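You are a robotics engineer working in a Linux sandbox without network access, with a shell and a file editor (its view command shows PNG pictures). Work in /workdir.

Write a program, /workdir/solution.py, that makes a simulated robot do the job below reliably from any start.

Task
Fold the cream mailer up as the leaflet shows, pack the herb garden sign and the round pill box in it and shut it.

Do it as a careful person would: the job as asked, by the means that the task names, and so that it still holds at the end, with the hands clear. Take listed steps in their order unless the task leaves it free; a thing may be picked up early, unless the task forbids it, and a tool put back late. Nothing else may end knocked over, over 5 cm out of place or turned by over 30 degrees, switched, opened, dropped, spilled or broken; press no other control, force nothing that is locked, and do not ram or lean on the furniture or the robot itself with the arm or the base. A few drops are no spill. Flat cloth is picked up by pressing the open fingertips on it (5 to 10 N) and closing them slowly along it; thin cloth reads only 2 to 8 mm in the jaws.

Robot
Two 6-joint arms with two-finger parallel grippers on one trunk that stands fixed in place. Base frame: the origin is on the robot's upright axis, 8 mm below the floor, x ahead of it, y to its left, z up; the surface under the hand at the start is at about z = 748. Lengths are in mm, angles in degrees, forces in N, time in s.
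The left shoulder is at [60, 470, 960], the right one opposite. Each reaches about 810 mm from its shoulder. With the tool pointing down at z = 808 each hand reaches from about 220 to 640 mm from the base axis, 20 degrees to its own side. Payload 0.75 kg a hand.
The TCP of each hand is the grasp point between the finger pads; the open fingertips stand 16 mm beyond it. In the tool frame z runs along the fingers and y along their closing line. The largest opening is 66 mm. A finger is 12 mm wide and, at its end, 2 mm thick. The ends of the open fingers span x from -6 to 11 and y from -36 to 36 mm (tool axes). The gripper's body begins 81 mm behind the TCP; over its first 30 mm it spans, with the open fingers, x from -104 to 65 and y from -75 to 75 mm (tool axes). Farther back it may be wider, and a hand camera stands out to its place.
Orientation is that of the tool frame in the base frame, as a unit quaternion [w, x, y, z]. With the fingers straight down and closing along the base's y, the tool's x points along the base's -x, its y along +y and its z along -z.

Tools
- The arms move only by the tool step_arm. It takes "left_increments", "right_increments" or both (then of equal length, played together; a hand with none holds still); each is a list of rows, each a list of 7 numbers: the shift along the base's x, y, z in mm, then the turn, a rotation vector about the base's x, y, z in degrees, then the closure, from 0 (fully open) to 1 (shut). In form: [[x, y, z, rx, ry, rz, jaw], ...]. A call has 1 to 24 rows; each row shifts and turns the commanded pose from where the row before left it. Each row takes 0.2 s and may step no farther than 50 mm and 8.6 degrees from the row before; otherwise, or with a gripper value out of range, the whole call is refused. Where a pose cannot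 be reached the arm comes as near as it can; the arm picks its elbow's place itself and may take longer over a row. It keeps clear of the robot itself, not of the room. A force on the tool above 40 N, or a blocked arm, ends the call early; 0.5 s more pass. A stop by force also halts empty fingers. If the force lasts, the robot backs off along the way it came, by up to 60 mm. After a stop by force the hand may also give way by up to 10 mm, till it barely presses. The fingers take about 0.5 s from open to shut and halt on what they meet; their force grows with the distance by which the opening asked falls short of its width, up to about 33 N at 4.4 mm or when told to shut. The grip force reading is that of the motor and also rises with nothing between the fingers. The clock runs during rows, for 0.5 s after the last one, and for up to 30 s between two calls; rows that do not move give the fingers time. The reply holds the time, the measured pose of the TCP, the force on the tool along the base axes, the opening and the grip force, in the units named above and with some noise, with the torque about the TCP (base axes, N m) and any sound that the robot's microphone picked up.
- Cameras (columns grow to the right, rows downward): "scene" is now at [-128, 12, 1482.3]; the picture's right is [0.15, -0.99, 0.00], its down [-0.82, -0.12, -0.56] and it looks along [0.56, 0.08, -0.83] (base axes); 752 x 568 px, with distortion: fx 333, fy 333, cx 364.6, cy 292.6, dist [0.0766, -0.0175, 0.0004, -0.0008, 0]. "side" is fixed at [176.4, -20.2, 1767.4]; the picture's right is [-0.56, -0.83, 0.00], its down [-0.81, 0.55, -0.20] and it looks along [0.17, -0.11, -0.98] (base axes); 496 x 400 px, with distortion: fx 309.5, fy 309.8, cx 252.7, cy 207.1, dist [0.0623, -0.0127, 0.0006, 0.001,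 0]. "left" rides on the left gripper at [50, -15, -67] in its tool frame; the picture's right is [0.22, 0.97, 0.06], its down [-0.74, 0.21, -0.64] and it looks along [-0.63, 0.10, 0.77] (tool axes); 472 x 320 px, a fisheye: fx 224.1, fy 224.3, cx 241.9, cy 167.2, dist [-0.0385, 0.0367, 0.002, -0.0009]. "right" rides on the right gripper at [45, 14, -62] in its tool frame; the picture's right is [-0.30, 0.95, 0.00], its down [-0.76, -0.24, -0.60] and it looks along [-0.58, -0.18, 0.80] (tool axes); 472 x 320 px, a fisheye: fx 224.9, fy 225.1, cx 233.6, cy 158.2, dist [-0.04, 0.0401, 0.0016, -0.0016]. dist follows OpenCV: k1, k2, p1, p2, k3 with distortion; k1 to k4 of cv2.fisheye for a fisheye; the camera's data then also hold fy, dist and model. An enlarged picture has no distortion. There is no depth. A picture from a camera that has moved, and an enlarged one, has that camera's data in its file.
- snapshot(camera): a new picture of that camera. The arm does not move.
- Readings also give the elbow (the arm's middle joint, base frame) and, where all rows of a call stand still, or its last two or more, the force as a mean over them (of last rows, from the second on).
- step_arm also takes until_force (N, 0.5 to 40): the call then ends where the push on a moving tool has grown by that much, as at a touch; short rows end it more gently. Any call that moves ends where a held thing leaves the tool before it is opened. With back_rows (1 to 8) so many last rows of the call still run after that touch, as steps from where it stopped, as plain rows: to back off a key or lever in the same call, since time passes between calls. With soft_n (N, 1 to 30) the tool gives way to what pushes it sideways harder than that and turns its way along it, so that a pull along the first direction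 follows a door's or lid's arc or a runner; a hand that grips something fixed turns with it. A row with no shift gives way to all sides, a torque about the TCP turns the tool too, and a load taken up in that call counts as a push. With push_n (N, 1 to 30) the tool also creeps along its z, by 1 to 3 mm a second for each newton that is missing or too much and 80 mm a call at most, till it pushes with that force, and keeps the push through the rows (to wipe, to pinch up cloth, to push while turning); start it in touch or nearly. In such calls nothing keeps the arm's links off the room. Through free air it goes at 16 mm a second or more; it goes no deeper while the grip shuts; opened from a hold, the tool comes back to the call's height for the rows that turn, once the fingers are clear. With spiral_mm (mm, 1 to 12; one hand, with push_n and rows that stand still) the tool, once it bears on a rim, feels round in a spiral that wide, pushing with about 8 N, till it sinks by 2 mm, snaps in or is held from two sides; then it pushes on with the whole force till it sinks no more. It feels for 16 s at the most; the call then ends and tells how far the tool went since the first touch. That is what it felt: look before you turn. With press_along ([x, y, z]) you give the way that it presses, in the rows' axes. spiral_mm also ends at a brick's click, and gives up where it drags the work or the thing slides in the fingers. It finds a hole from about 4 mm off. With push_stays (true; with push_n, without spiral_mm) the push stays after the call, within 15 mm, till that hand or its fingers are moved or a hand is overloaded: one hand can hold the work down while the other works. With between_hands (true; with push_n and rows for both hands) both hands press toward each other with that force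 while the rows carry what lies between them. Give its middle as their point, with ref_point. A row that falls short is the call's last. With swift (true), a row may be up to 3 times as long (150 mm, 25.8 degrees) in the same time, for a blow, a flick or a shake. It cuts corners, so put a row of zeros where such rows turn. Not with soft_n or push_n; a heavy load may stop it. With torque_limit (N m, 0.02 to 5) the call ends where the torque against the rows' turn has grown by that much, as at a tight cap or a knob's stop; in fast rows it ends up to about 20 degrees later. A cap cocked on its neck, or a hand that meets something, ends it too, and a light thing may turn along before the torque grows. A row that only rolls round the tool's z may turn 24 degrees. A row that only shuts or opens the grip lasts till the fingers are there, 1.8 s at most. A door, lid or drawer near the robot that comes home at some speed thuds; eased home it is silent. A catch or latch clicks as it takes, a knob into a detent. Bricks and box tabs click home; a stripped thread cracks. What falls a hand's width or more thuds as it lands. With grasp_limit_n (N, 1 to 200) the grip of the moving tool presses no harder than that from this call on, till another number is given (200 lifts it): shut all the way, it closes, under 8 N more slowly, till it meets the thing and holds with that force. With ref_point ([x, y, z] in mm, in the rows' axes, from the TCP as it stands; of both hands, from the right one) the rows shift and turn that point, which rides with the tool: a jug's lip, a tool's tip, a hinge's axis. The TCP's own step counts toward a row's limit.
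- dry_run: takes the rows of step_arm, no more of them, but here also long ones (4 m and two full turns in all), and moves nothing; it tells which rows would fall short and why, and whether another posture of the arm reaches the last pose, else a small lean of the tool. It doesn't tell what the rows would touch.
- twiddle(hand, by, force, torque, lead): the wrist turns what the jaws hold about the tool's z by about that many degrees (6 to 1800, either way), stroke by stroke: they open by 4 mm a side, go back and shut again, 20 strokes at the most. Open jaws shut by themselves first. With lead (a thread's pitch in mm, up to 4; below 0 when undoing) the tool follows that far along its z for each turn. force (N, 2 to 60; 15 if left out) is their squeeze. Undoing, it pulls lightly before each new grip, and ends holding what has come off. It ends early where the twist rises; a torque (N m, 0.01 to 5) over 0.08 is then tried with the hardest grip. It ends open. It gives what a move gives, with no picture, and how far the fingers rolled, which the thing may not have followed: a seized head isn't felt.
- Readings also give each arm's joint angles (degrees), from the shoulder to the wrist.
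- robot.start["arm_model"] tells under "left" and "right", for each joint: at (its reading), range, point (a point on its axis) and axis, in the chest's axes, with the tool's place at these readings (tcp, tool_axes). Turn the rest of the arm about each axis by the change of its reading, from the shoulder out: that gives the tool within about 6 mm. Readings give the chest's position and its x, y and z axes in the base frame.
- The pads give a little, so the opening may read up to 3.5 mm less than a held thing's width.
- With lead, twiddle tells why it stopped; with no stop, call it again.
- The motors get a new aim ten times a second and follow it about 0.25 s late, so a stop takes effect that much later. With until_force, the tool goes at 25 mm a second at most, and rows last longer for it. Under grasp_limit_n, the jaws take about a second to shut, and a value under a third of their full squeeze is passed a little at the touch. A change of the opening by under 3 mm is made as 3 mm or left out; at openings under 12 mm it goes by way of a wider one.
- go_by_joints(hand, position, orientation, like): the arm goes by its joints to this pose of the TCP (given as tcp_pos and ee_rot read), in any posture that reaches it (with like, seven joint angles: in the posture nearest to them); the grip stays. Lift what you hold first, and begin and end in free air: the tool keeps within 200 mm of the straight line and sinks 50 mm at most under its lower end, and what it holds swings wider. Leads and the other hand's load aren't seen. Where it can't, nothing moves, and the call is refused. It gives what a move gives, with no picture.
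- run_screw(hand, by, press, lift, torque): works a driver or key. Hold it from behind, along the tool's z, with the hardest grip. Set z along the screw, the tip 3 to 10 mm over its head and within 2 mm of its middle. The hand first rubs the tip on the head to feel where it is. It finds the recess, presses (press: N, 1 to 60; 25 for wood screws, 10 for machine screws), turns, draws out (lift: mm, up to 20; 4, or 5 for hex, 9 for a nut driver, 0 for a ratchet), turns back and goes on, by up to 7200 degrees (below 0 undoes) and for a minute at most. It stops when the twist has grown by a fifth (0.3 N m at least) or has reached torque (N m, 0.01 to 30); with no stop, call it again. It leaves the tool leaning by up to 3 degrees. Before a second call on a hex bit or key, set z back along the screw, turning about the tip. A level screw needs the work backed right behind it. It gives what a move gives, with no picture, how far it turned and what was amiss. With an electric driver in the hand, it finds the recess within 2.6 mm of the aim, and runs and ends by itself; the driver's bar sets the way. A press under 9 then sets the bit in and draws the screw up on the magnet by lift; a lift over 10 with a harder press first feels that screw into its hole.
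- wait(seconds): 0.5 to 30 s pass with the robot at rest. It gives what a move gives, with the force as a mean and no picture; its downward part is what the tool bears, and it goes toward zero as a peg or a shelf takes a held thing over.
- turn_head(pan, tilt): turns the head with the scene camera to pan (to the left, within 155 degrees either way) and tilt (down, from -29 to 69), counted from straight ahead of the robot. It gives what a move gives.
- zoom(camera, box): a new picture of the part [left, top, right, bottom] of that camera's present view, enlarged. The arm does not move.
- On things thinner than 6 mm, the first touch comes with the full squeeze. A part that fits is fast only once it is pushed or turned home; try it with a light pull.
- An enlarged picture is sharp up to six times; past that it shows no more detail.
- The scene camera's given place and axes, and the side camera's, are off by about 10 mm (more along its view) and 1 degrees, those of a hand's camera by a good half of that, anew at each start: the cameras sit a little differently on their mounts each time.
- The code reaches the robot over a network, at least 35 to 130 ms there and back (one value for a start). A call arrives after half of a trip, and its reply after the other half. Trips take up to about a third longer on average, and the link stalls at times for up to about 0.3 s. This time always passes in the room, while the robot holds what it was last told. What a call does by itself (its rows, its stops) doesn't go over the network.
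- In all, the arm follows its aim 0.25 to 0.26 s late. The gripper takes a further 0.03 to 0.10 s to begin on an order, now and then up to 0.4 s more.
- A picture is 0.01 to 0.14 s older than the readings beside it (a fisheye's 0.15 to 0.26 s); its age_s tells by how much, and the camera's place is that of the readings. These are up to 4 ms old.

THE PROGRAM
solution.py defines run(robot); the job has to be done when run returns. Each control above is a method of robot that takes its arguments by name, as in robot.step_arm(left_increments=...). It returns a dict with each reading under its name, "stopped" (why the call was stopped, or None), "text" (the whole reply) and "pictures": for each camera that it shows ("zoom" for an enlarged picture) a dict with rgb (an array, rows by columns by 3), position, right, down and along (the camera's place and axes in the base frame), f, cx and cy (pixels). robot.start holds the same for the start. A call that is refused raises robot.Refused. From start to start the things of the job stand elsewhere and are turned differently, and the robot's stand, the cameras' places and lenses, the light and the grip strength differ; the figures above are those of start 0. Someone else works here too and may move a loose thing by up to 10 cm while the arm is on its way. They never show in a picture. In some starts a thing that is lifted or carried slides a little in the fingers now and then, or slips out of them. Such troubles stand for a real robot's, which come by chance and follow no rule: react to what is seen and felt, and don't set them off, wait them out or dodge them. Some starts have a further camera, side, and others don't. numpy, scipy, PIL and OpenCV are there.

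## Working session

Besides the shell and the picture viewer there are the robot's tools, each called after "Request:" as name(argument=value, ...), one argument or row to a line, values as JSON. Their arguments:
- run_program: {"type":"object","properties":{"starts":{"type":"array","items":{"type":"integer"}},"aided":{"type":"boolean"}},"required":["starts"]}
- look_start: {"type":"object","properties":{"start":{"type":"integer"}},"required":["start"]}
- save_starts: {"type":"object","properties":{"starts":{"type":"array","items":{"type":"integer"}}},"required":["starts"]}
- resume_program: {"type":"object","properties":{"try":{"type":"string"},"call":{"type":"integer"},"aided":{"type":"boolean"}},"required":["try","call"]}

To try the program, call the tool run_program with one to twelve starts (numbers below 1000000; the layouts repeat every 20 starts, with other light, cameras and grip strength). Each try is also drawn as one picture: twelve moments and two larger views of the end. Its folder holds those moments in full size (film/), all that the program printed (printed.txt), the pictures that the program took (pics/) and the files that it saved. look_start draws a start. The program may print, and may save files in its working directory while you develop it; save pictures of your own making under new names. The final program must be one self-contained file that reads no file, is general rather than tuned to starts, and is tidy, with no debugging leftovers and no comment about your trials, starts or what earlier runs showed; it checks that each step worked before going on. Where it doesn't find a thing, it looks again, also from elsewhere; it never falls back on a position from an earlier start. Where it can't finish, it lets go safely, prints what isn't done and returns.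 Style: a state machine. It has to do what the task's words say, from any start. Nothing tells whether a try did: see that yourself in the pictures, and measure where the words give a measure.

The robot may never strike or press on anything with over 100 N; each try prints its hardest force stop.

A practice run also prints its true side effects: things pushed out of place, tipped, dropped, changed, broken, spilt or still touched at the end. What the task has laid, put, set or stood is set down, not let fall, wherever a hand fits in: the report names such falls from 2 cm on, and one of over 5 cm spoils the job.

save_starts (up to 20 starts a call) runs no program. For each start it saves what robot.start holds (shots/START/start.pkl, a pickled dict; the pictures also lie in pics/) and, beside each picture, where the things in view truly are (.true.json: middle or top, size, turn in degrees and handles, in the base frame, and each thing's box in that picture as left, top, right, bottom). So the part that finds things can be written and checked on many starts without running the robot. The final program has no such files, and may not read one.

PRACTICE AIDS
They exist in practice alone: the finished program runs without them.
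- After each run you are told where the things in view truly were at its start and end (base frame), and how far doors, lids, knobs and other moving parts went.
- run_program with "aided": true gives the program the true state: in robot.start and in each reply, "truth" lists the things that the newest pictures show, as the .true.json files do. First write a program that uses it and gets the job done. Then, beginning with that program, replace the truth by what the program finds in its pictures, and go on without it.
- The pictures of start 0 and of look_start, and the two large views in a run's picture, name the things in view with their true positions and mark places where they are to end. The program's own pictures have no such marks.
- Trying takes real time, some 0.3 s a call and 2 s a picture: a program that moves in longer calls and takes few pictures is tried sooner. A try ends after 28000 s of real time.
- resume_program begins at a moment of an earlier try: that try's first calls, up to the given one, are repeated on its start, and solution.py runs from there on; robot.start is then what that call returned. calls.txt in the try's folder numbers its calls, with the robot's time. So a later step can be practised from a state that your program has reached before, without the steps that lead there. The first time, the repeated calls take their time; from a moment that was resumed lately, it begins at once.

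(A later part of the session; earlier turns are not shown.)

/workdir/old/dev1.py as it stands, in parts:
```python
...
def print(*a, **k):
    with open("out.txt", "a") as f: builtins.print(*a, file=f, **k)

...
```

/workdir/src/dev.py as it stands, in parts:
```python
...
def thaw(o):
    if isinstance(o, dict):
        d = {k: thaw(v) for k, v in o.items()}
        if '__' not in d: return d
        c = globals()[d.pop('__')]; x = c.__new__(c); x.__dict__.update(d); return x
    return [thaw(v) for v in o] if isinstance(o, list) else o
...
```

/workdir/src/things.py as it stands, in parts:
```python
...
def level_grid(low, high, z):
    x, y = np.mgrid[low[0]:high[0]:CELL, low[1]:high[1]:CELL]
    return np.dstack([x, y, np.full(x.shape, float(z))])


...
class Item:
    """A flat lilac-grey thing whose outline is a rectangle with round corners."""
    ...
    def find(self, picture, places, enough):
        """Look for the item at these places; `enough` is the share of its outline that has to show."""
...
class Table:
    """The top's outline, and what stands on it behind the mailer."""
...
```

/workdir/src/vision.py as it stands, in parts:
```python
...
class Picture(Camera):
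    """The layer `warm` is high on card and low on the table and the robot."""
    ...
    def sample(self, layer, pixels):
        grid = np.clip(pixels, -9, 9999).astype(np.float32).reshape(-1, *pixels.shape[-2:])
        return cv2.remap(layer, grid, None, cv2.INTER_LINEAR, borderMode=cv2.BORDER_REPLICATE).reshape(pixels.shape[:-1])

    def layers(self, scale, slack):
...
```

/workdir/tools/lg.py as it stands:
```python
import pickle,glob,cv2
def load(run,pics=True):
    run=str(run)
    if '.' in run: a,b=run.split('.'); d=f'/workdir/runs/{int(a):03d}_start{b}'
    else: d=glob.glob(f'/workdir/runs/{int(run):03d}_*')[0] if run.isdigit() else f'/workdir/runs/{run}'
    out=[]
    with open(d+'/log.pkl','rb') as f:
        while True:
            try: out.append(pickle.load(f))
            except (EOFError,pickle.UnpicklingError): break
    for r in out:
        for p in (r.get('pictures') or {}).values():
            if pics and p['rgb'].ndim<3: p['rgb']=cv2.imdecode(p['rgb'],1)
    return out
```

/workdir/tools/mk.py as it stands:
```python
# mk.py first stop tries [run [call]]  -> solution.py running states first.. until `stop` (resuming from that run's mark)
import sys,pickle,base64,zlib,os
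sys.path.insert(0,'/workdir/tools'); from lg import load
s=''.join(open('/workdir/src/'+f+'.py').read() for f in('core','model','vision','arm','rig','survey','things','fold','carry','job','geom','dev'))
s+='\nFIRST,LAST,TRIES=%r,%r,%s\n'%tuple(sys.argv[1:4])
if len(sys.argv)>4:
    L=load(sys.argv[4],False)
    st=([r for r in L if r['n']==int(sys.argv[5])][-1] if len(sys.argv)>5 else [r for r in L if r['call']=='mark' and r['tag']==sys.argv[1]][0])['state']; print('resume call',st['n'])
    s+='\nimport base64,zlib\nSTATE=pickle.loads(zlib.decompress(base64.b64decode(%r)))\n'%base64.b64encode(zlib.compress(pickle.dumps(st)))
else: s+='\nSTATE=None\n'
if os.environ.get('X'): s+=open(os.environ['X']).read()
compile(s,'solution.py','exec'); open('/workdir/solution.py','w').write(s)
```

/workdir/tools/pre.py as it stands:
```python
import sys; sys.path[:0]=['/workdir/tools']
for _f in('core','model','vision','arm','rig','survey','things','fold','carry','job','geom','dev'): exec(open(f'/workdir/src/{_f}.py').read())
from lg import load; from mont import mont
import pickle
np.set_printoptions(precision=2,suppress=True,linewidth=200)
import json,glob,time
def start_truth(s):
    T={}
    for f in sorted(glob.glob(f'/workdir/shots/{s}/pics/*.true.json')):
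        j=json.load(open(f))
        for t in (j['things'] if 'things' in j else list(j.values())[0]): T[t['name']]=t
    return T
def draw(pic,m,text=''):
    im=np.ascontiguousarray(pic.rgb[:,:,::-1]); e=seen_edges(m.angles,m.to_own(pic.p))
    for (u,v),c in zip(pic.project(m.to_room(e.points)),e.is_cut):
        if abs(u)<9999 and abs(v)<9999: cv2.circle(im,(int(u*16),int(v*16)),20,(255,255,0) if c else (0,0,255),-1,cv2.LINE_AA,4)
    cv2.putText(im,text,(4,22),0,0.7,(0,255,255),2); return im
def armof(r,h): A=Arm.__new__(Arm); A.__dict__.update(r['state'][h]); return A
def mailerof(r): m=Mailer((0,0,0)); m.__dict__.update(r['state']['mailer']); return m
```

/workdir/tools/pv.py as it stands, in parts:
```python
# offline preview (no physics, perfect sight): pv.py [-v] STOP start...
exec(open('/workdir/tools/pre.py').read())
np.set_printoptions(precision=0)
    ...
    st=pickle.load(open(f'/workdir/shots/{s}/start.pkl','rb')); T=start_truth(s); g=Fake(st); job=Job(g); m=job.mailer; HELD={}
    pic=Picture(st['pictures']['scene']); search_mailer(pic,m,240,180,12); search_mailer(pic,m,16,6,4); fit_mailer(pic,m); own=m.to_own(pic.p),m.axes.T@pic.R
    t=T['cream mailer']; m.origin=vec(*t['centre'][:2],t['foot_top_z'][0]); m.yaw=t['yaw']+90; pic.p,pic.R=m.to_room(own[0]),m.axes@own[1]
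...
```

Request:
run_program(
  starts=[7,11,18,3],
  aided=true,
)

```text
start 7: the program ran to its end; ended at 40 s after 40 calls; force stops 0; side effects: none; picture: runs/053_start7/film.png
truly, at the start (base frame, mm): cream mailer middle [231.0, -102.0, 739.0], turned -90.0 degrees; herb garden sign middle [241.0, -360.0, 745.0], turned 136.0 degrees; cream mailer inside top [235.0, -102.0, 740.0], turned -90.0 degrees; round pill box middle [318.0, 206.0, 746.0], turned 26.0 degrees; cream mailer left back ear middle [314.0, 6.0, 739.0], turned to 0.0 degrees (shut 90.0, open 0.0); cream mailer left outer wall middle [231.0, 17.0, 739.0], turned to -0.0 degrees (shut 90.0, open 0.0); cream mailer right lid wing middle [399.0, -201.0, 739.0], turned to 0.0 degrees (shut 90.0, open 0.0); cream mailer right back ear middle [315.0, -211.0, 739.0], turned to 0.0 degrees (shut 90.0, open 0.0); cream mailer left wall top middle [231.0, 50.0, 739.0], turned to 0.0 degrees (shut 90.0, open 0.0); cream mailer right inner wall middle [232.0, -289.0, 739.0], turned to 0.0 degrees (shut 90.0, open 0.0); cream mailer back wall middle [316.0, -102.0, 739.0], turned to -0.0 degrees (shut 90.0, open 0.0); cream mailer left inner wall middle [231.0, 84.0, 739.0], turned to 0.0 degrees (shut 90.0, open 0.0); cream mailer left lid wing middle [399.0, -3.0, 739.0], turned to 0.0 degrees (shut 90.0, open 0.0); cream mailer right wall top middle [232.0, -255.0, 739.0], turned to 0.0 degrees (shut 90.0, open 0.0); cream mailer left front ear middle [148.0, 6.0, 739.0], turned to -0.0 degrees (shut 90.0, open 0.0); cream mailer lid middle [399.0, -102.0, 739.0], turned to -0.0 degrees (shut 90.0, open 0.0)
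truly, at the end (base frame, mm): cream mailer middle [231.0, -102.0, 739.0], turned -90.0 degrees; herb garden sign middle [241.0, -360.0, 745.0], turned 136.0 degrees; cream mailer inside top [235.0, -102.0, 740.0], turned -90.0 degrees; round pill box middle [318.0, 206.0, 746.0], turned 26.0 degrees; cream mailer right inner wall middle [232.0, -289.0, 739.0], turned to 0.0 degrees (shut 90.0, open 0.0); cream mailer right wall top middle [232.0, -255.0, 739.0], turned to 0.0 degrees (shut 90.0, open 0.0); cream mailer right outer wall middle [232.0, -221.0, 739.0], turned to -0.0 degrees (shut 90.0, open 0.0); cream mailer right back ear middle [315.0, -211.0, 739.0], turned to 0.0 degrees (shut 90.0, open 0.0); cream mailer right lid wing middle [399.0, -201.0, 739.0], turned to 0.0 degrees (shut 90.0, open 0.0); cream mailer right front ear middle [148.0, -211.0, 739.0], turned to -0.0 degrees (shut 90.0, open 0.0); cream mailer back wall middle [316.0, -102.0, 739.0], turned to -0.0 degrees (shut 90.0, open 0.0); cream mailer lid middle [399.0, -102.0, 739.0], turned to -0.0 degrees (shut 90.0, open 0.0); cream mailer left inner wall middle [231.0, 84.0, 739.0], turned to 0.0 degrees (shut 90.0, open 0.0); cream mailer front wall middle [147.0, -103.0, 739.0], turned to -0.0 degrees (shut 90.0, open 0.0); cream mailer left wall top middle [231.0, 50.0, 739.0], turned to 0.0 degrees (shut 90.0, open 0.0); cream mailer tuck flap middle [478.0, -102.0, 739.0], turned to -0.0 degrees (shut 90.0, open 0.0)
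truly, parts that move: cream mailer left back ear turns from 90 (shut) to 0 (open) degrees: 0 at the start, 0 to 0 on the way, 0 at the end; cream mailer left outer wall turns from 90 (shut) to 0 (open) degrees: -0 at the start, -0 to -0 on the way, -0 at the end; cream mailer right lid wing turns from 90 (shut) to 0 (open) degrees: 0 at the start, 0 to 0 on the way, 0 at the end; cream mailer right back ear turns from 90 (shut) to 0 (open) degrees: 0 at the start, 0 to 0 on the way, 0 at the end; cream mailer left wall top turns from 90 (shut) to 0 (open) degrees: 0 at the start, 0 to 0 on the way, 0 at the end; cream mailer right inner wall turns from 90 (shut) to 0 (open) degrees: 0 at the start, 0 to 0 on the way, 0 at the end; cream mailer back wall turns from 90 (shut) to 0 (open) degrees: -0 at the start, -0 to -0 on the way, -0 at the end; cream mailer left inner wall turns from 90 (shut) to 0 (open) degrees: 0 at the start, 0 to 0 on the way, 0 at the end

start 11: the program ran to its end; ended at 41 s after 40 calls; force stops 0; side effects: none; picture: runs/053_start11/film.png
truly, at the start (base frame, mm): cream mailer middle [382.0, -139.0, 750.0], turned -119.0 degrees; herb garden sign middle [352.0, -384.0, 756.0], turned -61.0 degrees; cream mailer inside top [385.0, -141.0, 752.0], turned -119.0 degrees; round pill box middle [359.0, 175.0, 758.0], turned -25.0 degrees; cream mailer left front ear middle [362.0, -4.0, 750.0], turned to -0.0 degrees (shut 90.0, open 0.0); cream mailer left wall top middle [457.0, -6.0, 750.0], turned to 0.0 degrees (shut 90.0, open 0.0); cream mailer left outer wall middle [440.0, -35.0, 750.0], turned to -0.0 degrees (shut 90.0, open 0.0); cream mailer left inner wall middle [473.0, 23.0, 750.0], turned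 to 0.0 degrees (shut 90.0, open 0.0); cream mailer front wall middle [308.0, -98.0, 750.0], turned to 0.0 degrees (shut 90.0, open 0.0); cream mailer right inner wall middle [291.0, -301.0, 750.0], turned to 0.0 degrees (shut 90.0, open 0.0); cream mailer right wall top middle [307.0, -272.0, 750.0], turned to 0.0 degrees (shut 90.0, open 0.0); cream mailer right outer wall middle [324.0, -243.0, 750.0], turned to -0.0 degrees (shut 90.0, open 0.0); cream mailer right back ear middle [401.0, -274.0, 750.0], turned to 0.0 degrees (shut 90.0, open 0.0); cream mailer left back ear middle [508.0, -85.0, 750.0], turned to 0.0 degrees (shut 90.0, open 0.0); cream mailer right front ear middle [256.0, -193.0, 750.0], turned to -0.0 degrees (shut 90.0, open 0.0); cream mailer right lid wing middle [480.0, -308.0, 750.0], turned to 0.0 degrees (shut 90.0, open 0.0)
truly, at the end (base frame, mm): cream mailer middle [382.0, -139.0, 750.0], turned -119.0 degrees; herb garden sign middle [352.0, -384.0, 756.0], turned -61.0 degrees; cream mailer inside top [385.0, -141.0, 752.0], turned -119.0 degrees; round pill box middle [359.0, 175.0, 758.0], turned -25.0 degrees; cream mailer right inner wall middle [291.0, -301.0, 750.0], turned to 0.0 degrees (shut 90.0, open 0.0); cream mailer right wall top middle [307.0, -272.0, 750.0], turned to 0.0 degrees (shut 90.0, open 0.0); cream mailer right outer wall middle [324.0, -243.0, 750.0], turned to -0.0 degrees (shut 90.0, open 0.0); cream mailer right back ear middle [401.0, -274.0, 750.0], turned to 0.0 degrees (shut 90.0, open 0.0); cream mailer right front ear middle [256.0, -193.0, 750.0], turned to -0.0 degrees (shut 90.0, open 0.0); cream mailer right lid wing middle [480.0, -308.0, 750.0], turned to 0.0 degrees (shut 90.0,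 open 0.0); cream mailer back wall middle [456.0, -180.0, 750.0], turned to -0.0 degrees (shut 90.0, open 0.0); cream mailer lid middle [528.0, -221.0, 750.0], turned to -0.0 degrees (shut 90.0, open 0.0); cream mailer front wall middle [308.0, -98.0, 750.0], turned to 0.0 degrees (shut 90.0, open 0.0); cream mailer tuck flap middle [597.0, -259.0, 750.0], turned to -0.0 degrees (shut 90.0, open 0.0)
truly, parts that move: cream mailer left front ear turns from 90 (shut) to 0 (open) degrees: -0 at the start, -0 to -0 on the way, -0 at the end; cream mailer left wall top turns from 90 (shut) to 0 (open) degrees: 0 at the start, 0 to 0 on the way, 0 at the end; cream mailer left outer wall turns from 90 (shut) to 0 (open) degrees: -0 at the start, -0 to -0 on the way, -0 at the end; cream mailer left inner wall turns from 90 (shut) to 0 (open) degrees: 0 at the start, 0 to 0 on the way, 0 at the end; cream mailer front wall turns from 90 (shut) to 0 (open) degrees: 0 at the start, 0 to 0 on the way, 0 at the end; cream mailer right inner wall turns from 90 (shut) to 0 (open) degrees: 0 at the start, 0 to 0 on the way, 0 at the end; cream mailer right wall top turns from 90 (shut) to 0 (open) degrees: 0 at the start, 0 to 0 on the way, 0 at the end; cream mailer right outer wall turns from 90 (shut) to 0 (open) degrees: -0 at the start, -0 to -0 on the way, -0 at the end

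start 18: the program ran to its end; ended at 43 s after 40 calls; force stops 0; side effects: none; picture: runs/053_start18/film.png
truly, at the start (base frame, mm): cream mailer middle [324.0, 131.0, 735.0], turned -40.0 degrees; herb garden sign middle [312.0, -209.0, 742.0], turned 13.0 degrees; cream mailer inside top [326.0, 134.0, 736.0], turned -40.0 degrees; round pill box middle [326.0, 382.0, 742.0], turned -167.0 degrees; cream mailer left lid wing middle [355.0, 324.0, 735.0], turned to 0.0 degrees (shut 90.0, open 0.0); cream mailer lid middle [431.0, 260.0, 735.0], turned to -0.0 degrees (shut 90.0, open 0.0); cream mailer left back ear middle [293.0, 265.0, 735.0], turned to 0.0 degrees (shut 90.0, open 0.0); cream mailer front wall middle [270.0, 66.0, 735.0], turned to 0.0 degrees (shut 90.0, open 0.0); cream mailer right front ear middle [354.0, -2.0, 735.0], turned to -0.0 degrees (shut 90.0, open 0.0); cream mailer back wall middle [378.0, 196.0, 735.0], turned to -0.0 degrees (shut 90.0, open 0.0); cream mailer tuck flap middle [481.0, 321.0, 735.0], turned to -0.0 degrees (shut 90.0, open 0.0); cream mailer right outer wall middle [415.0, 55.0, 735.0], turned to -0.0 degrees (shut 90.0, open 0.0); cream mailer left outer wall middle [232.0, 207.0, 735.0], turned to -0.0 degrees (shut 90.0, open 0.0); cream mailer right wall top middle [441.0, 33.0, 735.0], turned to 0.0 degrees (shut 90.0, open 0.0); cream mailer left front ear middle [187.0, 137.0, 735.0], turned to -0.0 degrees (shut 90.0, open 0.0); cream mailer left wall top middle [206.0, 229.0, 735.0], turned to 0.0 degrees (shut 90.0, open 0.0)
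truly, at the end (base frame, mm): cream mailer middle [324.0, 131.0, 735.0], turned -40.0 degrees; herb garden sign middle [312.0, -209.0, 742.0], turned 13.0 degrees; cream mailer inside top [326.0, 134.0, 736.0], turned -40.0 degrees; round pill box middle [326.0, 382.0, 742.0], turned -167.0 degrees; cream mailer left lid wing middle [355.0, 324.0, 735.0], turned to 0.0 degrees (shut 90.0, open 0.0); cream mailer left back ear middle [293.0, 265.0, 735.0], turned to 0.0 degrees (shut 90.0, open 0.0); cream mailer left inner wall middle [181.0, 250.0, 735.0], turned to 0.0 degrees (shut 90.0, open 0.0); cream mailer left wall top middle [206.0, 229.0, 735.0], turned to 0.0 degrees (shut 90.0, open 0.0); cream mailer left outer wall middle [232.0, 207.0, 735.0], turned to -0.0 degrees (shut 90.0, open 0.0); cream mailer lid middle [431.0, 260.0, 735.0], turned to -0.0 degrees (shut 90.0, open 0.0); cream mailer tuck flap middle [481.0, 321.0, 735.0], turned to -0.0 degrees (shut 90.0, open 0.0); cream mailer back wall middle [378.0, 196.0, 735.0], turned to -0.0 degrees (shut 90.0, open 0.0); cream mailer left front ear middle [187.0, 137.0, 735.0], turned to -0.0 degrees (shut 90.0, open 0.0); cream mailer right lid wing middle [507.0, 196.0, 735.0], turned to 0.0 degrees (shut 90.0, open 0.0); cream mailer right back ear middle [460.0, 125.0, 735.0], turned to 0.0 degrees (shut 90.0, open 0.0); cream mailer front wall middle [270.0, 66.0, 735.0], turned to 0.0 degrees (shut 90.0, open 0.0)
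truly, parts that move: cream mailer left lid wing turns from 90 (shut) to 0 (open) degrees: 0 at the start, 0 to 0 on the way, 0 at the end; cream mailer lid turns from 90 (shut) to 0 (open) degrees: -0 at the start, -0 to -0 on the way, -0 at the end; cream mailer left back ear turns from 90 (shut) to 0 (open) degrees: 0 at the start, 0 to 0 on the way, 0 at the end; cream mailer front wall turns from 90 (shut) to 0 (open) degrees: 0 at the start, 0 to 0 on the way, 0 at the end; cream mailer right front ear turns from 90 (shut) to 0 (open) degrees: -0 at the start, -0 to -0 on the way, -0 at the end; cream mailer back wall turns from 90 (shut) to 0 (open) degrees: -0 at the start, -0 to -0 on the way, -0 at the end; cream mailer tuck flap turns from 90 (shut) to 0 (open) degrees: -0 at the start, -0 to -0 on the way, -0 at the end; cream mailer right outer wall turns from 90 (shut) to 0 (open) degrees: -0 at the start, -0 to -0 on the way, -0 at the end

start 3: the program ran to its end; ended at 45 s after 40 calls; force stops 0; side effects: none; picture: runs/053_start3/film.png
truly, at the start (base frame, mm): cream mailer middle [374.0, 68.0, 744.0], turned -78.0 degrees; herb garden sign middle [464.0, -240.0, 751.0], turned -119.0 degrees; cream mailer inside top [378.0, 69.0, 745.0], turned -78.0 degrees; round pill box middle [532.0, 322.0, 751.0], turned 115.0 degrees; cream mailer right front ear middle [316.0, -56.0, 744.0], turned to -0.0 degrees (shut 90.0, open 0.0); cream mailer right inner wall middle [413.0, -114.0, 744.0], turned to 0.0 degrees (shut 90.0, open 0.0); cream mailer right wall top middle [406.0, -82.0, 744.0], turned to 0.0 degrees (shut 90.0, open 0.0); cream mailer right outer wall middle [399.0, -49.0, 744.0], turned to -0.0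 degrees (shut 90.0, open 0.0); cream mailer left inner wall middle [335.0, 250.0, 744.0], turned to 0.0 degrees (shut 90.0, open 0.0); cream mailer left back ear middle [433.0, 191.0, 744.0], turned to 0.0 degrees (shut 90.0, open 0.0); cream mailer front wall middle [292.0, 50.0, 744.0], turned to 0.0 degrees (shut 90.0, open 0.0); cream mailer right back ear middle [478.0, -21.0, 744.0], turned to 0.0 degrees (shut 90.0, open 0.0); cream mailer left wall top middle [342.0, 217.0, 744.0], turned to 0.0 degrees (shut 90.0, open 0.0); cream mailer left outer wall middle [349.0, 184.0, 744.0], turned to -0.0 degrees (shut 90.0, open 0.0); cream mailer left lid wing middle [518.0, 200.0, 744.0], turned to 0.0 degrees (shut 90.0, open 0.0); cream mailer back wall middle [457.0, 85.0, 744.0], turned to -0.0 degrees (shut 90.0, open 0.0)
truly, at the end (base frame, mm): cream mailer middle [374.0, 68.0, 744.0], turned -78.0 degrees; herb garden sign middle [464.0, -240.0, 751.0], turned -119.0 degrees; cream mailer inside top [378.0, 69.0, 745.0], turned -78.0 degrees; round pill box middle [532.0, 322.0, 751.0], turned 115.0 degrees; cream mailer left inner wall middle [335.0, 250.0, 744.0], turned to 0.0 degrees (shut 90.0, open 0.0); cream mailer left wall top middle [342.0, 217.0, 744.0], turned to 0.0 degrees (shut 90.0, open 0.0); cream mailer left outer wall middle [349.0, 184.0, 744.0], turned to -0.0 degrees (shut 90.0, open 0.0); cream mailer left front ear middle [270.0, 157.0, 744.0], turned to -0.0 degrees (shut 90.0, open 0.0); cream mailer left back ear middle [433.0, 191.0, 744.0], turned to 0.0 degrees (shut 90.0, open 0.0); cream mailer left lid wing middle [518.0, 200.0, 744.0], turned to 0.0 degrees (shut 90.0, open 0.0); cream mailer right inner wall middle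 [413.0, -114.0, 744.0], turned to 0.0 degrees (shut 90.0, open 0.0); cream mailer right wall top middle [406.0, -82.0, 744.0], turned to 0.0 degrees (shut 90.0, open 0.0); cream mailer right front ear middle [316.0, -56.0, 744.0], turned to -0.0 degrees (shut 90.0, open 0.0); cream mailer front wall middle [292.0, 50.0, 744.0], turned to 0.0 degrees (shut 90.0, open 0.0); cream mailer back wall middle [457.0, 85.0, 744.0], turned to -0.0 degrees (shut 90.0, open 0.0); cream mailer right outer wall middle [399.0, -49.0, 744.0], turned to -0.0 degrees (shut 90.0, open 0.0)
truly, parts that move: cream mailer right front ear turns from 90 (shut) to 0 (open) degrees: -0 at the start, -0 to -0 on the way, -0 at the end; cream mailer right inner wall turns from 90 (shut) to 0 (open) degrees: 0 at the start, 0 to 0 on the way, 0 at the end; cream mailer right wall top turns from 90 (shut) to 0 (open) degrees: 0 at the start, 0 to 0 on the way, 0 at the end; cream mailer right outer wall turns from 90 (shut) to 0 (open) degrees: -0 at the start, -0 to -0 on the way, -0 at the end; cream mailer left inner wall turns from 90 (shut) to 0 (open) degrees: 0 at the start, 0 to 0 on the way, 0 at the end; cream mailer left back ear turns from 90 (shut) to 0 (open) degrees: 0 at the start, 0 to 0 on the way, 0 at the end; cream mailer front wall turns from 90 (shut) to 0 (open) degrees: 0 at the start, 0 to 0 on the way, 0 at the end; cream mailer right back ear turns from 90 (shut) to 0 (open) degrees: 0 at the start, 0 to 0 on the way, 0 at the end
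```

```bash
cd /workdir && tail -n 14 runs/053_start7/out.txt
```

```text
# 0 t=0 survey
    . 36 left [ 0.1  0.2 -1.3]
    . 36 right [-0.2 -0.6 -0.5]
    . 36 calibrated [1.1 0.5 2.  0.8 1.4 0.5 2.4 0.8 1.4 2.  1.  0.4 1.  0.5 1.  1.1 0.7 0.6 1.1 1.1] [ 235.6 -103.1  735.4] -0.13
   look 38 0.62 [ 235.6 -103.1] -0 off [-4.6  1.1] 0.1 
# 38 t=38 align
CRASH in, around = (picture.sample(soft, picture.project(places[:, None] + EZ * ITEM_HEIGHT / 2 + ring * r)) for r in (15, 50))
                      ~~~~~~~~~~~~~~^^^^^^^^^^^^^^^^^^^^^^^^^^^^^^^^^^^^^^^^^^^^^^^^^^^^^^^^^^^^^^^^^^^^^^^^^^
  File "solution.py", line 308, in sample
    return cv2.remap(layer, grid, None, cv2.INTER_LINEAR, borderMode=cv2.BORDER_REPLICATE).reshape(pixels.shape[:-1])
           ~~~~~~~~~^^^^^^^^^^^^^^^^^^^^^^^^^^^^^^^^^^^^^^^^^^^^^^^^^^^^^^^^^^^^^^^^^^^^^^
cv2.error: OpenCV(4.12.0) /io/opencv/modules/imgproc/src/imgwarp.cpp:1713: error: (-215:Assertion failed) dst.cols < SHRT_MAX && dst.rows < SHRT_MAX && src.cols < SHRT_MAX && src.rows < SHRT_MAX in function 'remap'
```

```bash
cd /workdir && python3 - <<'EOF'
s=open('src/vision.py').read()
s=s.replace('''        grid = np.clip(pixels, -9, 9999).astype(np.float32).reshape(-1, *pixels.shape[-2:])
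        return cv2.remap(layer, grid, None, cv2.INTER_LINEAR, borderMode=cv2.BORDER_REPLICATE).reshape(pixels.shape[:-1])
''','''        grid = np.clip(pixels, -9, 9999).astype(np.float32).reshape(1, -1, 2)
        return np.hstack([cv2.remap(layer, grid[:, i:i + 30000], None, cv2.INTER_LINEAR, borderMode=cv2.BORDER_REPLICATE)
                          for i in range(0, grid.shape[1], 30000)]).reshape(pixels.shape[:-1])
''')
open('src/vision.py','w').write(s)
EOF
cat > tmp/t13.py <<'EOF'
exec(open('/workdir/tools/pre.py').read())
for s in (7,11,18,3):
    L=load('53.%d'%s); r=[r for r in L if r.get('pictures')][-1]; m=mailerof(r); e=thaw(r['state']['job'])['eyes']
    pic=Picture(r['pictures']['zoom']); pic.p,pic.R=e.scene.p,e.scene.R
    items=[Item("herb garden sign", 79, 46, 6), Item("round pill box", 51, 51, 25.5)]; t=time.time()
    places = level_grid((170, -540), (660, 540), m.origin[2]).reshape(-1, 3)
    for it in items: print(s,it.find(pic,places,.75),it.debug,it.origin,round(it.yaw),round(it.size,2),r['state']['T'][it.name]['centre'])
    tb=Table(pic,m,items); print(time.time()-t,tb.top[:,0].min(0),tb.top[:,0].max(0),tb.obstacles.min(0))
EOF
python3 tmp/t13.py
```

```text
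7 False 0.59 None 0 1.0 [241.0, -360.0, 745.0]
7 True 0.81 [323.14 202.96 735.41] 0 0.98 [318.0, 206.0, 746.0]
0.17189764976501465 [ 224. -560.] [856. 372.] [ 644. -380.    0.]
11 True 0.94 [ 353.84 -383.93  747.74] 119 0.98 [352.0, -384.0, 756.0]
11 True 0.95 [363.86 172.7  747.74] 0 0.97 [359.0, 175.0, 758.0]
0.16165566444396973 [ 220. -560.] [856. 332.] [ 704. -400.    0.]
18 True 0.84 [ 316.09 -203.11  732.23] 14 0.98 [312.0, -209.0, 742.0]
18 True 0.96 [329.34 385.37 732.23] 0 0.99 [326.0, 382.0, 742.0]
0.15827083587646484 [ 224. -560.] [856. 556.] [684.   0.   0.]
3 True 0.95 [ 470.36 -238.12  740.27] 61 1.01 [464.0, -240.0, 751.0]
3 True 0.96 [537.43 322.45 740.27] 0 0.97 [532.0, 322.0, 751.0]
0.14918041229248047 [ 264. -560.] [856. 480.] [ 728. -196.    0.]
```

```bash
cd /workdir && python3 tools/mk.py survey end 3
```

```text
(no output)
```

Request:
run_program(
  starts=[7,11],
  aided=true,
)

```text
start 7: the program ran to its end; ended at 119 s after 98 calls; force stops 0; side effects: none; picture: runs/054_start7/film.png
truly, at the start (base frame, mm): cream mailer middle [231.0, -102.0, 739.0], turned -90.0 degrees; herb garden sign middle [241.0, -360.0, 745.0], turned 136.0 degrees; cream mailer inside top [235.0, -102.0, 740.0], turned -90.0 degrees; round pill box middle [318.0, 206.0, 746.0], turned 26.0 degrees; cream mailer left back ear middle [314.0, 6.0, 739.0], turned to 0.0 degrees (shut 90.0, open 0.0); cream mailer left outer wall middle [231.0, 17.0, 739.0], turned to -0.0 degrees (shut 90.0, open 0.0); cream mailer right lid wing middle [399.0, -201.0, 739.0], turned to 0.0 degrees (shut 90.0, open 0.0); cream mailer right back ear middle [315.0, -211.0, 739.0], turned to 0.0 degrees (shut 90.0, open 0.0); cream mailer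 left wall top middle [231.0, 50.0, 739.0], turned to 0.0 degrees (shut 90.0, open 0.0); cream mailer right inner wall middle [232.0, -289.0, 739.0], turned to 0.0 degrees (shut 90.0, open 0.0); cream mailer back wall middle [316.0, -102.0, 739.0], turned to -0.0 degrees (shut 90.0, open 0.0); cream mailer left inner wall middle [231.0, 84.0, 739.0], turned to 0.0 degrees (shut 90.0, open 0.0); cream mailer left lid wing middle [399.0, -3.0, 739.0], turned to 0.0 degrees (shut 90.0, open 0.0); cream mailer right wall top middle [232.0, -255.0, 739.0], turned to 0.0 degrees (shut 90.0, open 0.0); cream mailer left front ear middle [148.0, 6.0, 739.0], turned to -0.0 degrees (shut 90.0, open 0.0); cream mailer lid middle [399.0, -102.0, 739.0], turned to -0.0 degrees (shut 90.0, open 0.0)
truly, at the end (base frame, mm): cream mailer middle [231.0, -102.0, 739.0], turned -90.0 degrees; herb garden sign middle [241.0, -360.0, 745.0], turned 136.0 degrees; cream mailer inside top [235.0, -102.0, 740.0], turned -90.0 degrees; round pill box middle [318.0, 206.0, 746.0], turned 26.0 degrees; cream mailer right lid wing middle [399.0, -201.0, 739.0], turned to 0.0 degrees (shut 90.0, open 0.0); cream mailer right back ear middle [315.0, -211.0, 739.0], turned to 0.0 degrees (shut 90.0, open 0.0); cream mailer right inner wall middle [232.0, -289.0, 739.0], turned to 0.0 degrees (shut 90.0, open 0.0); cream mailer right wall top middle [232.0, -255.0, 739.0], turned to 0.0 degrees (shut 90.0, open 0.0); cream mailer right outer wall middle [232.0, -221.0, 739.0], turned to -0.0 degrees (shut 90.0, open 0.0); cream mailer lid middle [399.0, -102.0, 739.0], turned to -0.0 degrees (shut 90.0, open 0.0); cream mailer back wall middle [316.0, -102.0, 739.0], turned to -0.0 degrees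 (shut 90.0, open 0.0); cream mailer tuck flap middle [478.0, -102.0, 739.0], turned to -0.0 degrees (shut 90.0, open 0.0); cream mailer left inner wall middle [231.0, 84.0, 739.0], turned to 0.0 degrees (shut 90.0, open 0.0); cream mailer left wall top middle [231.0, 50.0, 739.0], turned to 0.0 degrees (shut 90.0, open 0.0); cream mailer right front ear middle [148.0, -211.0, 739.0], turned to -0.0 degrees (shut 90.0, open 0.0); cream mailer left back ear middle [314.0, 6.0, 739.0], turned to 0.0 degrees (shut 90.0, open 0.0)
truly, parts that move: cream mailer left back ear turns from 90 (shut) to 0 (open) degrees: 0 at the start, 0 to 0 on the way, 0 at the end; cream mailer left outer wall turns from 90 (shut) to 0 (open) degrees: -0 at the start, -0 to -0 on the way, -0 at the end; cream mailer right lid wing turns from 90 (shut) to 0 (open) degrees: 0 at the start, 0 to 0 on the way, 0 at the end; cream mailer right back ear turns from 90 (shut) to 0 (open) degrees: 0 at the start, 0 to 0 on the way, 0 at the end; cream mailer left wall top turns from 90 (shut) to 0 (open) degrees: 0 at the start, 0 to 0 on the way, 0 at the end; cream mailer right inner wall turns from 90 (shut) to 0 (open) degrees: 0 at the start, 0 to 0 on the way, 0 at the end; cream mailer back wall turns from 90 (shut) to 0 (open) degrees: -0 at the start, -0 to -0 on the way, -0 at the end; cream mailer left inner wall turns from 90 (shut) to 0 (open) degrees: 0 at the start, 0 to 0 on the way, 0 at the end

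start 11: the program ran to its end; ended at 620 s after 426 calls; force stops 0; side effects: none; picture: runs/054_start11/film.png
truly, at the start (base frame, mm): cream mailer middle [382.0, -139.0, 750.0], turned -119.0 degrees; herb garden sign middle [352.0, -384.0, 756.0], turned -61.0 degrees; cream mailer inside top [385.0, -141.0, 752.0], turned -119.0 degrees; round pill box middle [359.0, 175.0, 758.0], turned -25.0 degrees; cream mailer left front ear middle [362.0, -4.0, 750.0], turned to -0.0 degrees (shut 90.0, open 0.0); cream mailer left wall top middle [457.0, -6.0, 750.0], turned to 0.0 degrees (shut 90.0, open 0.0); cream mailer left outer wall middle [440.0, -35.0, 750.0], turned to -0.0 degrees (shut 90.0, open 0.0); cream mailer left inner wall middle [473.0, 23.0, 750.0], turned to 0.0 degrees (shut 90.0, open 0.0); cream mailer front wall middle [308.0, -98.0, 750.0], turned to 0.0 degrees (shut 90.0, open 0.0); cream mailer right inner wall middle [291.0, -301.0, 750.0], turned to 0.0 degrees (shut 90.0, open 0.0); cream mailer right wall top middle [307.0, -272.0, 750.0], turned to 0.0 degrees (shut 90.0, open 0.0); cream mailer right outer wall middle [324.0, -243.0, 750.0], turned to -0.0 degrees (shut 90.0, open 0.0); cream mailer right back ear middle [401.0, -274.0, 750.0], turned to 0.0 degrees (shut 90.0, open 0.0); cream mailer left back ear middle [508.0, -85.0, 750.0], turned to 0.0 degrees (shut 90.0, open 0.0); cream mailer right front ear middle [256.0, -193.0, 750.0], turned to -0.0 degrees (shut 90.0, open 0.0); cream mailer right lid wing middle [480.0, -308.0, 750.0], turned to 0.0 degrees (shut 90.0, open 0.0)
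truly, at the end (base frame, mm): cream mailer middle [372.0, -27.0, 750.0], turned -93.0 degrees; herb garden sign middle [324.0, -423.0, 756.0], turned -61.0 degrees; cream mailer inside top [376.0, -27.0, 752.0], turned -93.0 degrees; round pill box middle [488.0, 266.0, 758.0], turned -25.0 degrees; cream mailer right lid wing middle [416.0, -129.0, 864.0], turned to 1.0 degrees (shut 90.0, open 0.0); cream mailer left inner wall middle [383.0, 159.0, 752.0], turned to 0.7 degrees (shut 90.0, open 0.0); cream mailer left lid wing middle [429.0, 69.0, 864.0], turned to -1.4 degrees (shut 90.0, open 0.0); cream mailer right wall top middle [367.0, -112.0, 812.0], turned to 78.5 degrees (shut 90.0, open 0.0); cream mailer left wall top middle [381.0, 126.0, 751.0], turned to 0.2 degrees (shut 90.0, open 0.0); cream mailer right outer wall middle [367.0, -115.0, 781.0], turned to 89.7 degrees (shut 90.0, open 0.0); cream mailer right back ear middle [397.0, -113.0, 779.0], turned to 89.5 degrees (shut 90.0, open 0.0); cream mailer right inner wall middle [367.0, -108.0, 783.0], turned to 100.7 degrees (shut 90.0, open 0.0); cream mailer left front ear middle [342.0, 67.0, 782.0], turned to 73.2 degrees (shut 90.0, open 0.0); cream mailer left outer wall middle [379.0, 92.0, 751.0], turned to 0.7 degrees (shut 90.0, open 0.0); cream mailer right front ear middle [333.0, -110.0, 782.0], turned to 89.7 degrees (shut 90.0, open 0.0); cream mailer left back ear middle [407.0, 59.0, 779.0], turned to 84.2 degrees (shut 90.0, open 0.0)
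truly, parts that move: cream mailer left front ear turns from 90 (shut) to 0 (open) degrees: -0 at the start, -7.5 to 160.2 on the way, 73.2 at the end; cream mailer left wall top turns from 90 (shut) to 0 (open) degrees: 0 at the start, -0.4 to 1.4 on the way, 0.2 at the end; cream mailer left outer wall turns from 90 (shut) to 0 (open) degrees: -0 at the start, -2.9 to 2.7 on the way, 0.7 at the end; cream mailer left inner wall turns from 90 (shut) to 0 (open) degrees: 0 at the start, 0 to 0.7 on the way, 0.7 at the end; cream mailer front wall turns from 90 (shut) to 0 (open) degrees: 0 at the start, 0 to 142 on the way, 82.7 at the end; cream mailer right inner wall turns from 90 (shut) to 0 (open) degrees: 0 at the start, 0 to 110.8 on the way, 100.7 at the end; cream mailer right wall top turns from 90 (shut) to 0 (open) degrees: 0 at the start, -0.5 to 91.7 on the way, 78.5 at the end; cream mailer right outer wall turns from 90 (shut) to 0 (open) degrees: -0 at the start, -0.1 to 95.9 on the way, 89.7 at the end
```

```bash
cd /workdir && sed -n '6,22p' runs/054_start7/out.txt | cut -c1-140; echo ......; tail -n +6 runs/054_start11/out.txt | sed -E 's/ +/ /g' | cut -c1-150
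```

```text
# 38 t=38 align
    . 40 herb garden sign 0.58 None 0.0
    . 40 round pill box 0.82 [323.6 203.4 736. ] 0.0
    . 43 herb garden sign 0.41 None 0.0
    . 44 herb garden sign 0.57 None 0.0
    . 47 herb garden sign 0.33 None 0.0
    . 48 herb garden sign 0.35 None 0.0
    . 51 herb garden sign 0.34 None 0.0
    . 52 herb garden sign 0.33 None 0.0
TROUBLE the herb garden sign is not to be seen
   == 54 trouble off [-5.1  0.6] 0.1 
# 58 t=65 align
    . 60 herb garden sign 0.57 None 0.0
    . 60 round pill box 0.81 [323.7 203.5 736. ] -0.0
    . 63 herb garden sign 0.39 None 0.0
    . 64 herb garden sign 0.56 None 0.0
    . 67 herb garden sign 0.31 None 0.0
......
# 38 t=38 align
 . 40 herb garden sign 0.94 [ 353.9 -383.5 747.8] 118.89
 . 40 round pill box 0.95 [363.6 173.1 747.8] -0.0
 look 42 0.69 [ 383.5 -139.8] -29 off [-1.7 -0.1] 0.5 
 . 44 herb garden sign True 0.95 [ 352. -384.5 747.8] 119.09 1.01
 . 46 herb garden sign True 0.95 [ 351.8 -385.3 747.8] 119.08 1.0
 . 47 down [-0.2 0.3 4.3]
 . 48 hold 46.2 46.22
 . 49 hold 46.2 46.22
 . 49 aside [ 325. -425. 747.8] 47.84
 . 50 hold 46.2 46.22
 . 55 round pill box True 0.97 [360.4 172.7 747.8] 0.0 1.01
 . 57 round pill box True 0.97 [360.5 172.9 747.8] -0.0 1.01
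 . 58 down [-0.3 0. 4.6]
 . 59 hold 49.7 51.44
 . 60 hold 49.7 51.44
 . 60 aside [490. 260. 747.8] 156.09
 . 61 hold 49.7 51.44
 . 66 herb garden sign 0.94 [ 326.4 -422.4 747.8] 119.14
 . 66 round pill box 0.95 [492.8 263.5 747.8] -0.0
 look 68 0.69 [ 383.5 -139.8] -29 off [-1.7 -0. ] 0.5 
 . 74 herb garden sign 0.94 [ 326.5 -422.5 747.8] 119.33
 . 74 round pill box 0.95 [492.2 263.2 747.8] -0.0
 look 76 0.03 [337.9 -27.1] -20 off [ 76.3 -10.2] -15.9 
 look 77 0.80 [409.5 -64.4] -36 off [-3.7 -0.9] -0.2 
 . 83 herb garden sign 0.94 [ 326.6 -422.5 747.8] 119.15
 . 83 round pill box 0.96 [492.3 263.1 747.8] -0.0
 look 85 0.70 [383.9 -34.2] -24 off [-2.2 0.4] 0.2 
 . 91 herb garden sign 0.94 [ 326.4 -422.3 747.8] 119.24
 . 91 round pill box 0.95 [492.6 263.3 747.8] -0.0
 look 93 0.70 [378.1 -32.2] -22 off [-2.4 0.3] 0.1 
 . 99 herb garden sign 0.94 [ 326.3 -422.3 747.8] 119.31
 . 99 round pill box 0.95 [492.5 263.3 747.8] -0.0
 look 101 0.70 [376. -31.7] -21 off [-2.5 0.9] 0.4 
TROUBLE the mailer does not slide to its place
 == 106 trouble off [18.8 -4.3] -6.0 
# 110 t=147 align
 . 112 herb garden sign 0.94 [ 326.3 -422.3 747.8] 119.23
 . 112 round pill box 0.95 [492.4 263.2 747.8] -0.0
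 look 114 0.71 [373.5 -30.5] -21 off [-1.9 0.9] -0.3 
 . 120 herb garden sign 0.95 [ 326.2 -422.2 747.8] 119.11
 . 120 round pill box 0.95 [492.6 263.4 747.8] 0.0
 look 122 0.71 [372.7 -31.1] -21 off [-1.9 0.4] 0.5 
 . 128 herb garden sign 0.94 [ 326.4 -422.4 747.8] 119.22
 . 128 round pill box 0.96 [492.3 263.2 747.8] -0.0
 look 130 0.70 [371.7 -29.1] -20 off [-2. 0.4] 0.2 
 . 136 herb garden sign 0.95 [ 326.4 -422. 747.8] 118.68
 . 136 round pill box 0.95 [492.2 263.2 747.8] -0.0
 look 138 0.71 [370. -28.5] -20 off [-2.4 0.7] 0.7 
 . 144 herb garden sign 0.94 [ 326.3 -422.3 747.8] 119.58
 . 144 round pill box 0.95 [492.2 263.1 747.8] -0.0
 look 146 0.71 [368.8 -28.1] -19 off [-2. 0.5] 0.3 
 . 152 herb garden sign 0.95 [ 326.3 -422.3 747.8] 118.91
 . 152 round pill box 0.96 [493.1 263.5 747.8] -0.0
 look 154 0.71 [363.3 -23. ] -17 off [-2.8 1.2] -0.1 
# 154 t=212 back_wall
 look 155 0.77 [363.3 -23. ] -17 off [-2.8 1.2] -0.1 back=0
 == 162 lift off [-2.5 0.3] -0.1 Rwing=8 back=42 lid=14
 look 165 0.72 [363.5 -23.3] -17 off [-2.7 0.5] -0.1 back=13 lid=0 Rwing=3
 167 r miss [ 5. -8.3 -7.9] F [ 4. -3. -2.6] w 0.0
 == 168 under off [-2.1 1.8] 0.9 Rwing=1 back=16
 169 r miss [17. -6. -3.3] F [ 8.2 1.9 -2.1] w 0.0
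 == 170 up off [-1.1 2.1] 1.9 back=85 lid=16 tuck=4
 look 173 0.52 [365. -22.3] -16 off [-2.3 0.7] 0.5 back=54/38 lid=-0/3
 == 179 under off [-2.3 0.7] 0.5 tuck=1
 == 182 over off [-2.3 0.7] 0.5 
 183 r miss [-12.8 -1.2 -5.8] F [-2.2 -2.2 0. ] w 0.0
 184 r miss [-20.6 -9.6 -21.3] F [1.5 1.1 1.3] w 0.0
 == 185 press off [-2.3 0.7] 0.5 
 look 190 0.53 [364.5 -22. ] -16 off [-1.7 0.6] 0.5 back=54 lid=-0/3
TROUBLE the crease of the back panel stands at only 54 degrees
 == 191 trouble off [-1.7 0.6] 0.5 
# 195 t=281 back_wall
 look 196 0.70 [364.4 -22.1] -16 off [-1.7 0.7] 0.6 back=40
 == 202 under off [-1.7 0.7] 0.6 TILT 3 Lfear=2 Louter=3
 == 205 over off [-1.7 0.7] 0.6 Louter=0 back=130 lid=9
 == 208 press off [-1.7 0.7] 0.6 Rbear=-13 Lbear=-13 back=144
 look 213 0.70 [364.3 -22. ] -16 off [-2.5 0.4] 0.6 back=77 lid=3
# 213 t=313 centre
 . 215 herb garden sign 0.94 [ 326.2 -422.1 747.8] 118.96
 . 215 round pill box 0.95 [492.6 263.3 747.8] -0.0
 look 217 0.70 [364.3 -22. ] -16 off [-2.5 0.3] 0.7 
 220 r miss [-9.1 2.4 -0. ] F [-6.5 -1.5 9.1] w 0.0
 . 223 herb garden sign 0.94 [ 326.3 -422.4 747.8] 119.35
 . 223 round pill box 0.96 [492.5 263.1 747.8] -0.0
 look 225 0.65 [383.1 -24.8] -5 off [-2.3 1.6] 0.3 
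 228 r miss [-8.2 5.8 0.2] F [-6.8 -1.3 8.7] w 0.0
 . 231 herb garden sign 0.95 [ 326.3 -422.3 747.8] 119.07
 . 231 round pill box 0.95 [492.3 263.3 747.8] -0.0
 look 233 0.63 [386. -25.5] -2 off [-2. 1.4] 0.2 
# 233 t=342 front_wall
 look 234 0.67 [386.2 -25.5] -2 off [-2.2 1.4] 0.2 front=3
 == 241 lift off [-0.2 0.5] 0.2 front=35 back=73 lid=3
 look 244 0.51 [388.3 -26.3] -1 off [-2.4 1.2] 0.5 front=13
 == 250 edge off [-1.4 1.3] -0.5 TILT 1 Louter=-3 front=76
 == 252 over off [-1.4 1.3] 0.5 Lfear=-0 Louter=-0 front=135
 == 254 press off [-1.4 1.3] 0.5 Lfear=-8 front=142 Rfear=-8
 look 258 0.72 [388.8 -26.4] -2 off [-1.8 1.3] -0.3 front=74
# 258 t=381 ears
 look 259 0.71 [388.6 -26.4] -2 off [-1.7 1.4] -0.3 Rfear=-1 Rbear=-2/-5
 look 262 0.67 [389.3 -27.3] -2 off [-2.3 1.3] -0.2 
 == 265 back ear off [-2.3 1.3] -0.2 Rbear=92
 == 267 back ear off [-2.3 1.3] -0.2 Rbear=168 back=66
 look 269 0.67 [389.4 -27.3] -2 off [-2.4 1.3] -0.2 Rbear=86
 == 272 front ear off [-2.4 1.3] -0.2 Rfear=91
 == 274 front ear off [-2.4 1.3] -0.2 front=70 Rfear=164
 look 276 0.60 [389.4 -27.3] -2 off [-2.5 1.2] -0.3 front=75/69 Rfear=84
 look 278 0.68 [389.4 -27.5] -2 off [-2.5 1.4] -0.3 Lfear=-2 Lbear=-1/-5
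 look 281 0.62 [390. -26.7] -2 off [-2.1 1.6] -0.2 front=77/69
 == 284 back ear off [-2.1 1.6] -0.2 Lbear=92
 == 286 back ear off [-2.1 1.6] -0.2 Lbear=172
 look 288 0.64 [390.1 -26.7] -2 off [-2.2 1.6] -0.2 Lbear=89
 == 291 front ear off [-2.2 1.6] -0.2 Lfear=92 front=75 back=63
 == 293 front ear off [-2.2 1.6] -0.2 Lfear=160 front=69
 look 295 0.64 [389.9 -26.6] -2 off [-2. 1.5] -0.2 front=78/69 Lfear=81
# 296 t=439 right_side
 look 297 0.71 [390.4 -26.5] -2 off [-2.4 1.5] -0.1 Router=-0 Rinner=1
 look 300 0.56 [390.4 -26.6] -2 off [-2.4 1.5] -0.2 front=79/69
 == 305 lift off [-2.4 1.5] -0.2 Rinner=62
 look 307 0.56 [390.6 -26.5] -2 off [-2.6 1.4] -0.2 front=79/69 Router=0 Rinner=29
 309 r miss [10.3 -6.8 3.5] F [-4.9 -8.7 7.2] w 0.0
 == 310 under off [-2.6 1.4] -0.2 Router=52
 == 312 raise off [-2.6 1.4] -0.2 Rtop=-0 Router=96 Rbear=103 Rfear=106
 look 314 0.52 [390.7 -26.5] -2 off [-2.7 1.4] -0.3 front=79/69 Router=44 Rinner=34/29
 == 318 clamp off [-2.7 1.4] -0.3 Rinner=9 Rtop=3 Router=69
 == 320 crease off [-2.7 1.4] -0.3 Rinner=12 Rtop=92 Router=4
 look 323 0.45 [390.7 -26.5] -2 off [-2.8 1.5] -0.3 front=79/69 Router=31 Rtop=38/46 Rinner=33/20
 look 324 0.46 [390.6 -26.5] -2 off [-2.7 1.4] -0.2 front=78/69 Rtop=39/46 Rinner=33/20
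 look 327 0.60 [390.4 -26.4] -2 off [-2.5 1.4] -0.2 front=79/69 Rtop=40/46 Rinner=33/20
 == 330 ears off [-2.5 1.4] -0.2 Lbear=90
 == 332 ears off [-2.5 1.4] -0.2 Lfear=80 front=80 Lbear=88 back=87 lid=-3 Lwing=-11
 look 333 0.50 [390.5 -26.2] -2 off [-2.6 1.1] -0.1 front=79 back=86 Lwing=0/-11 Rtop=39/46 Rinner=32/20
 == 336 raise off [-2.6 1.1] -0.1 Rinner=39 Rtop=71 Router=66 Rfear=94
 == 338 over off [-2.6 1.1] -0.1 Rinner=37 Rtop=64 Router=90 Rbear=90
 == 340 low off [-2.6 1.1] -0.1 Rinner=80 Rtop=74 Rfear=91
 == 342 pinch off [-3.5 0.1] -1.1 TILT 1 Lfear=78 Rinner=111 Rtop=69 Lwing=-8
 == 344 press off [-3.5 0.1] -1.1 front=82 Lbear=86 Lwing=-1
 == 348 ridge off [-3.5 0.1] -1.1 Lfear=76 Rinner=103 Rtop=76
 . 348 []
 look 353 0.70 [389.9 -27.5] -3 off [-2. 1.4] 0.1 front=81 back=89 Lfear=81/73 Rfear=84/90 Rbear=83/90 Router=90 Rtop=83/75 Rinner=99/104
TROUBLE the right side wall's tabs have not clicked home
 == 354 trouble off [-2. 1.4] 0.1 lid=1
# 358 t=534 right_side
 look 359 0.71 [389.8 -27.6] -3 off [-1.9 1.5] 0.2 Lfear=81/73 Rfear=84/90 Rbear=83/90 Router=90 Rtop=38/75 Rinner=120/104
 look 360 0.72 [389.8 -27.5] -3 off [-1.8 1.4] 0.2 Lfear=81/73 Rfear=84/90 Rbear=83/90 Rtop=38/75 Rinner=120/104
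 look 361 0.71 [389.9 -27.6] -3 off [-2. 1.5] 0.1 Lfear=81/73 Rfear=85/90 Rbear=83/90 Rtop=37/75 Rinner=120/104
 == 364 ears off [-1. 1.6] -1.9 Lbear=88
 365 l miss [ 9.1 -0.8 10. ] F [-0.8 3.4 19.6] w 21.0
 == 366 ears off [-8. 1.2] 0.1 Lbear=90 back=91
 look 367 0.61 [384.1 -27.2] -4 off [-2.2 1.1] 0.6 front=82 back=93 Lfear=81/73 Lbear=85/90 Rtop=37/75 Rinner=120/104
 == 370 raise off [-2.2 1.1] 0.6 
 == 372 over off [-2.2 1.1] 0.6 
 == 374 low off [-2.2 1.1] 0.6 
 == 376 pinch off [-3.2 1. ] -0.4 Lbear=92
 == 378 press off [-3.2 1. ] -0.4 
 == 382 ridge off [-3.2 1. ] -0.4 
 . 382 []
 look 387 0.66 [381.9 -26.1] -3 off [-2. 1.] -0.1 front=82 back=92 Lfear=81/73 Rfear=84/90 Rbear=83/90 Router=90 Rtop=83/77
TROUBLE the right side wall's tabs have not clicked home
 == 388 trouble off [-2. 1.] -0.1 
# 392 t=577 right_side
 look 393 0.71 [382. -26.1] -3 off [-2.1 1. ] -0.1 Lfear=81/73 Rfear=84/90 Rbear=82/90 Router=90 Rtop=37/77 Rinner=115/102
 look 394 0.72 [382.1 -26.1] -3 off [-2.2 1. ] -0.1 Lfear=81/73 Rfear=84/90 Rbear=82/90 Rtop=36/77 Rinner=114/102
 look 395 0.71 [382.1 -26.1] -3 off [-2.2 1. ] -0.1 Lfear=81/73 Rfear=84/90 Rbear=83/90 Rtop=36/77 Rinner=115/102
 == 398 ears off [ 0.9 -0.9] -3.1 Lbear=87
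 399 l miss [11.1 -0.8 11.4] F [ 0.4 2.9 18.5] w 21.0
 == 400 ears off [-8. -2.3] -1.1 
 look 401 0.62 [376.9 -29.3] -4 off [-3. 1.] 0.3 front=82 back=93 Lfear=81/73 Rtop=35/77
 == 404 raise off [-3. 1.] 0.3 
 == 406 over off [-3. 1.] 0.3 
 == 408 low off [-3. 1.] 0.3 
 == 410 pinch off [-3. 1.] 0.3 TILT 1 Lbear=89
 == 412 press off [-3. 1.] 0.3 
 == 416 ridge off [-3. 1.] 0.3 
 . 416 []
 look 421 0.68 [374.4 -27.9] -4 off [-2.4 0.7] 0.6 front=82 back=92 Lfear=81/73 Rfear=84/90 Rbear=82/90 Router=90
TROUBLE the right side wall's tabs have not clicked home
 == 422 trouble off [-2.4 0.7] 0.6 
GIVE UP
```

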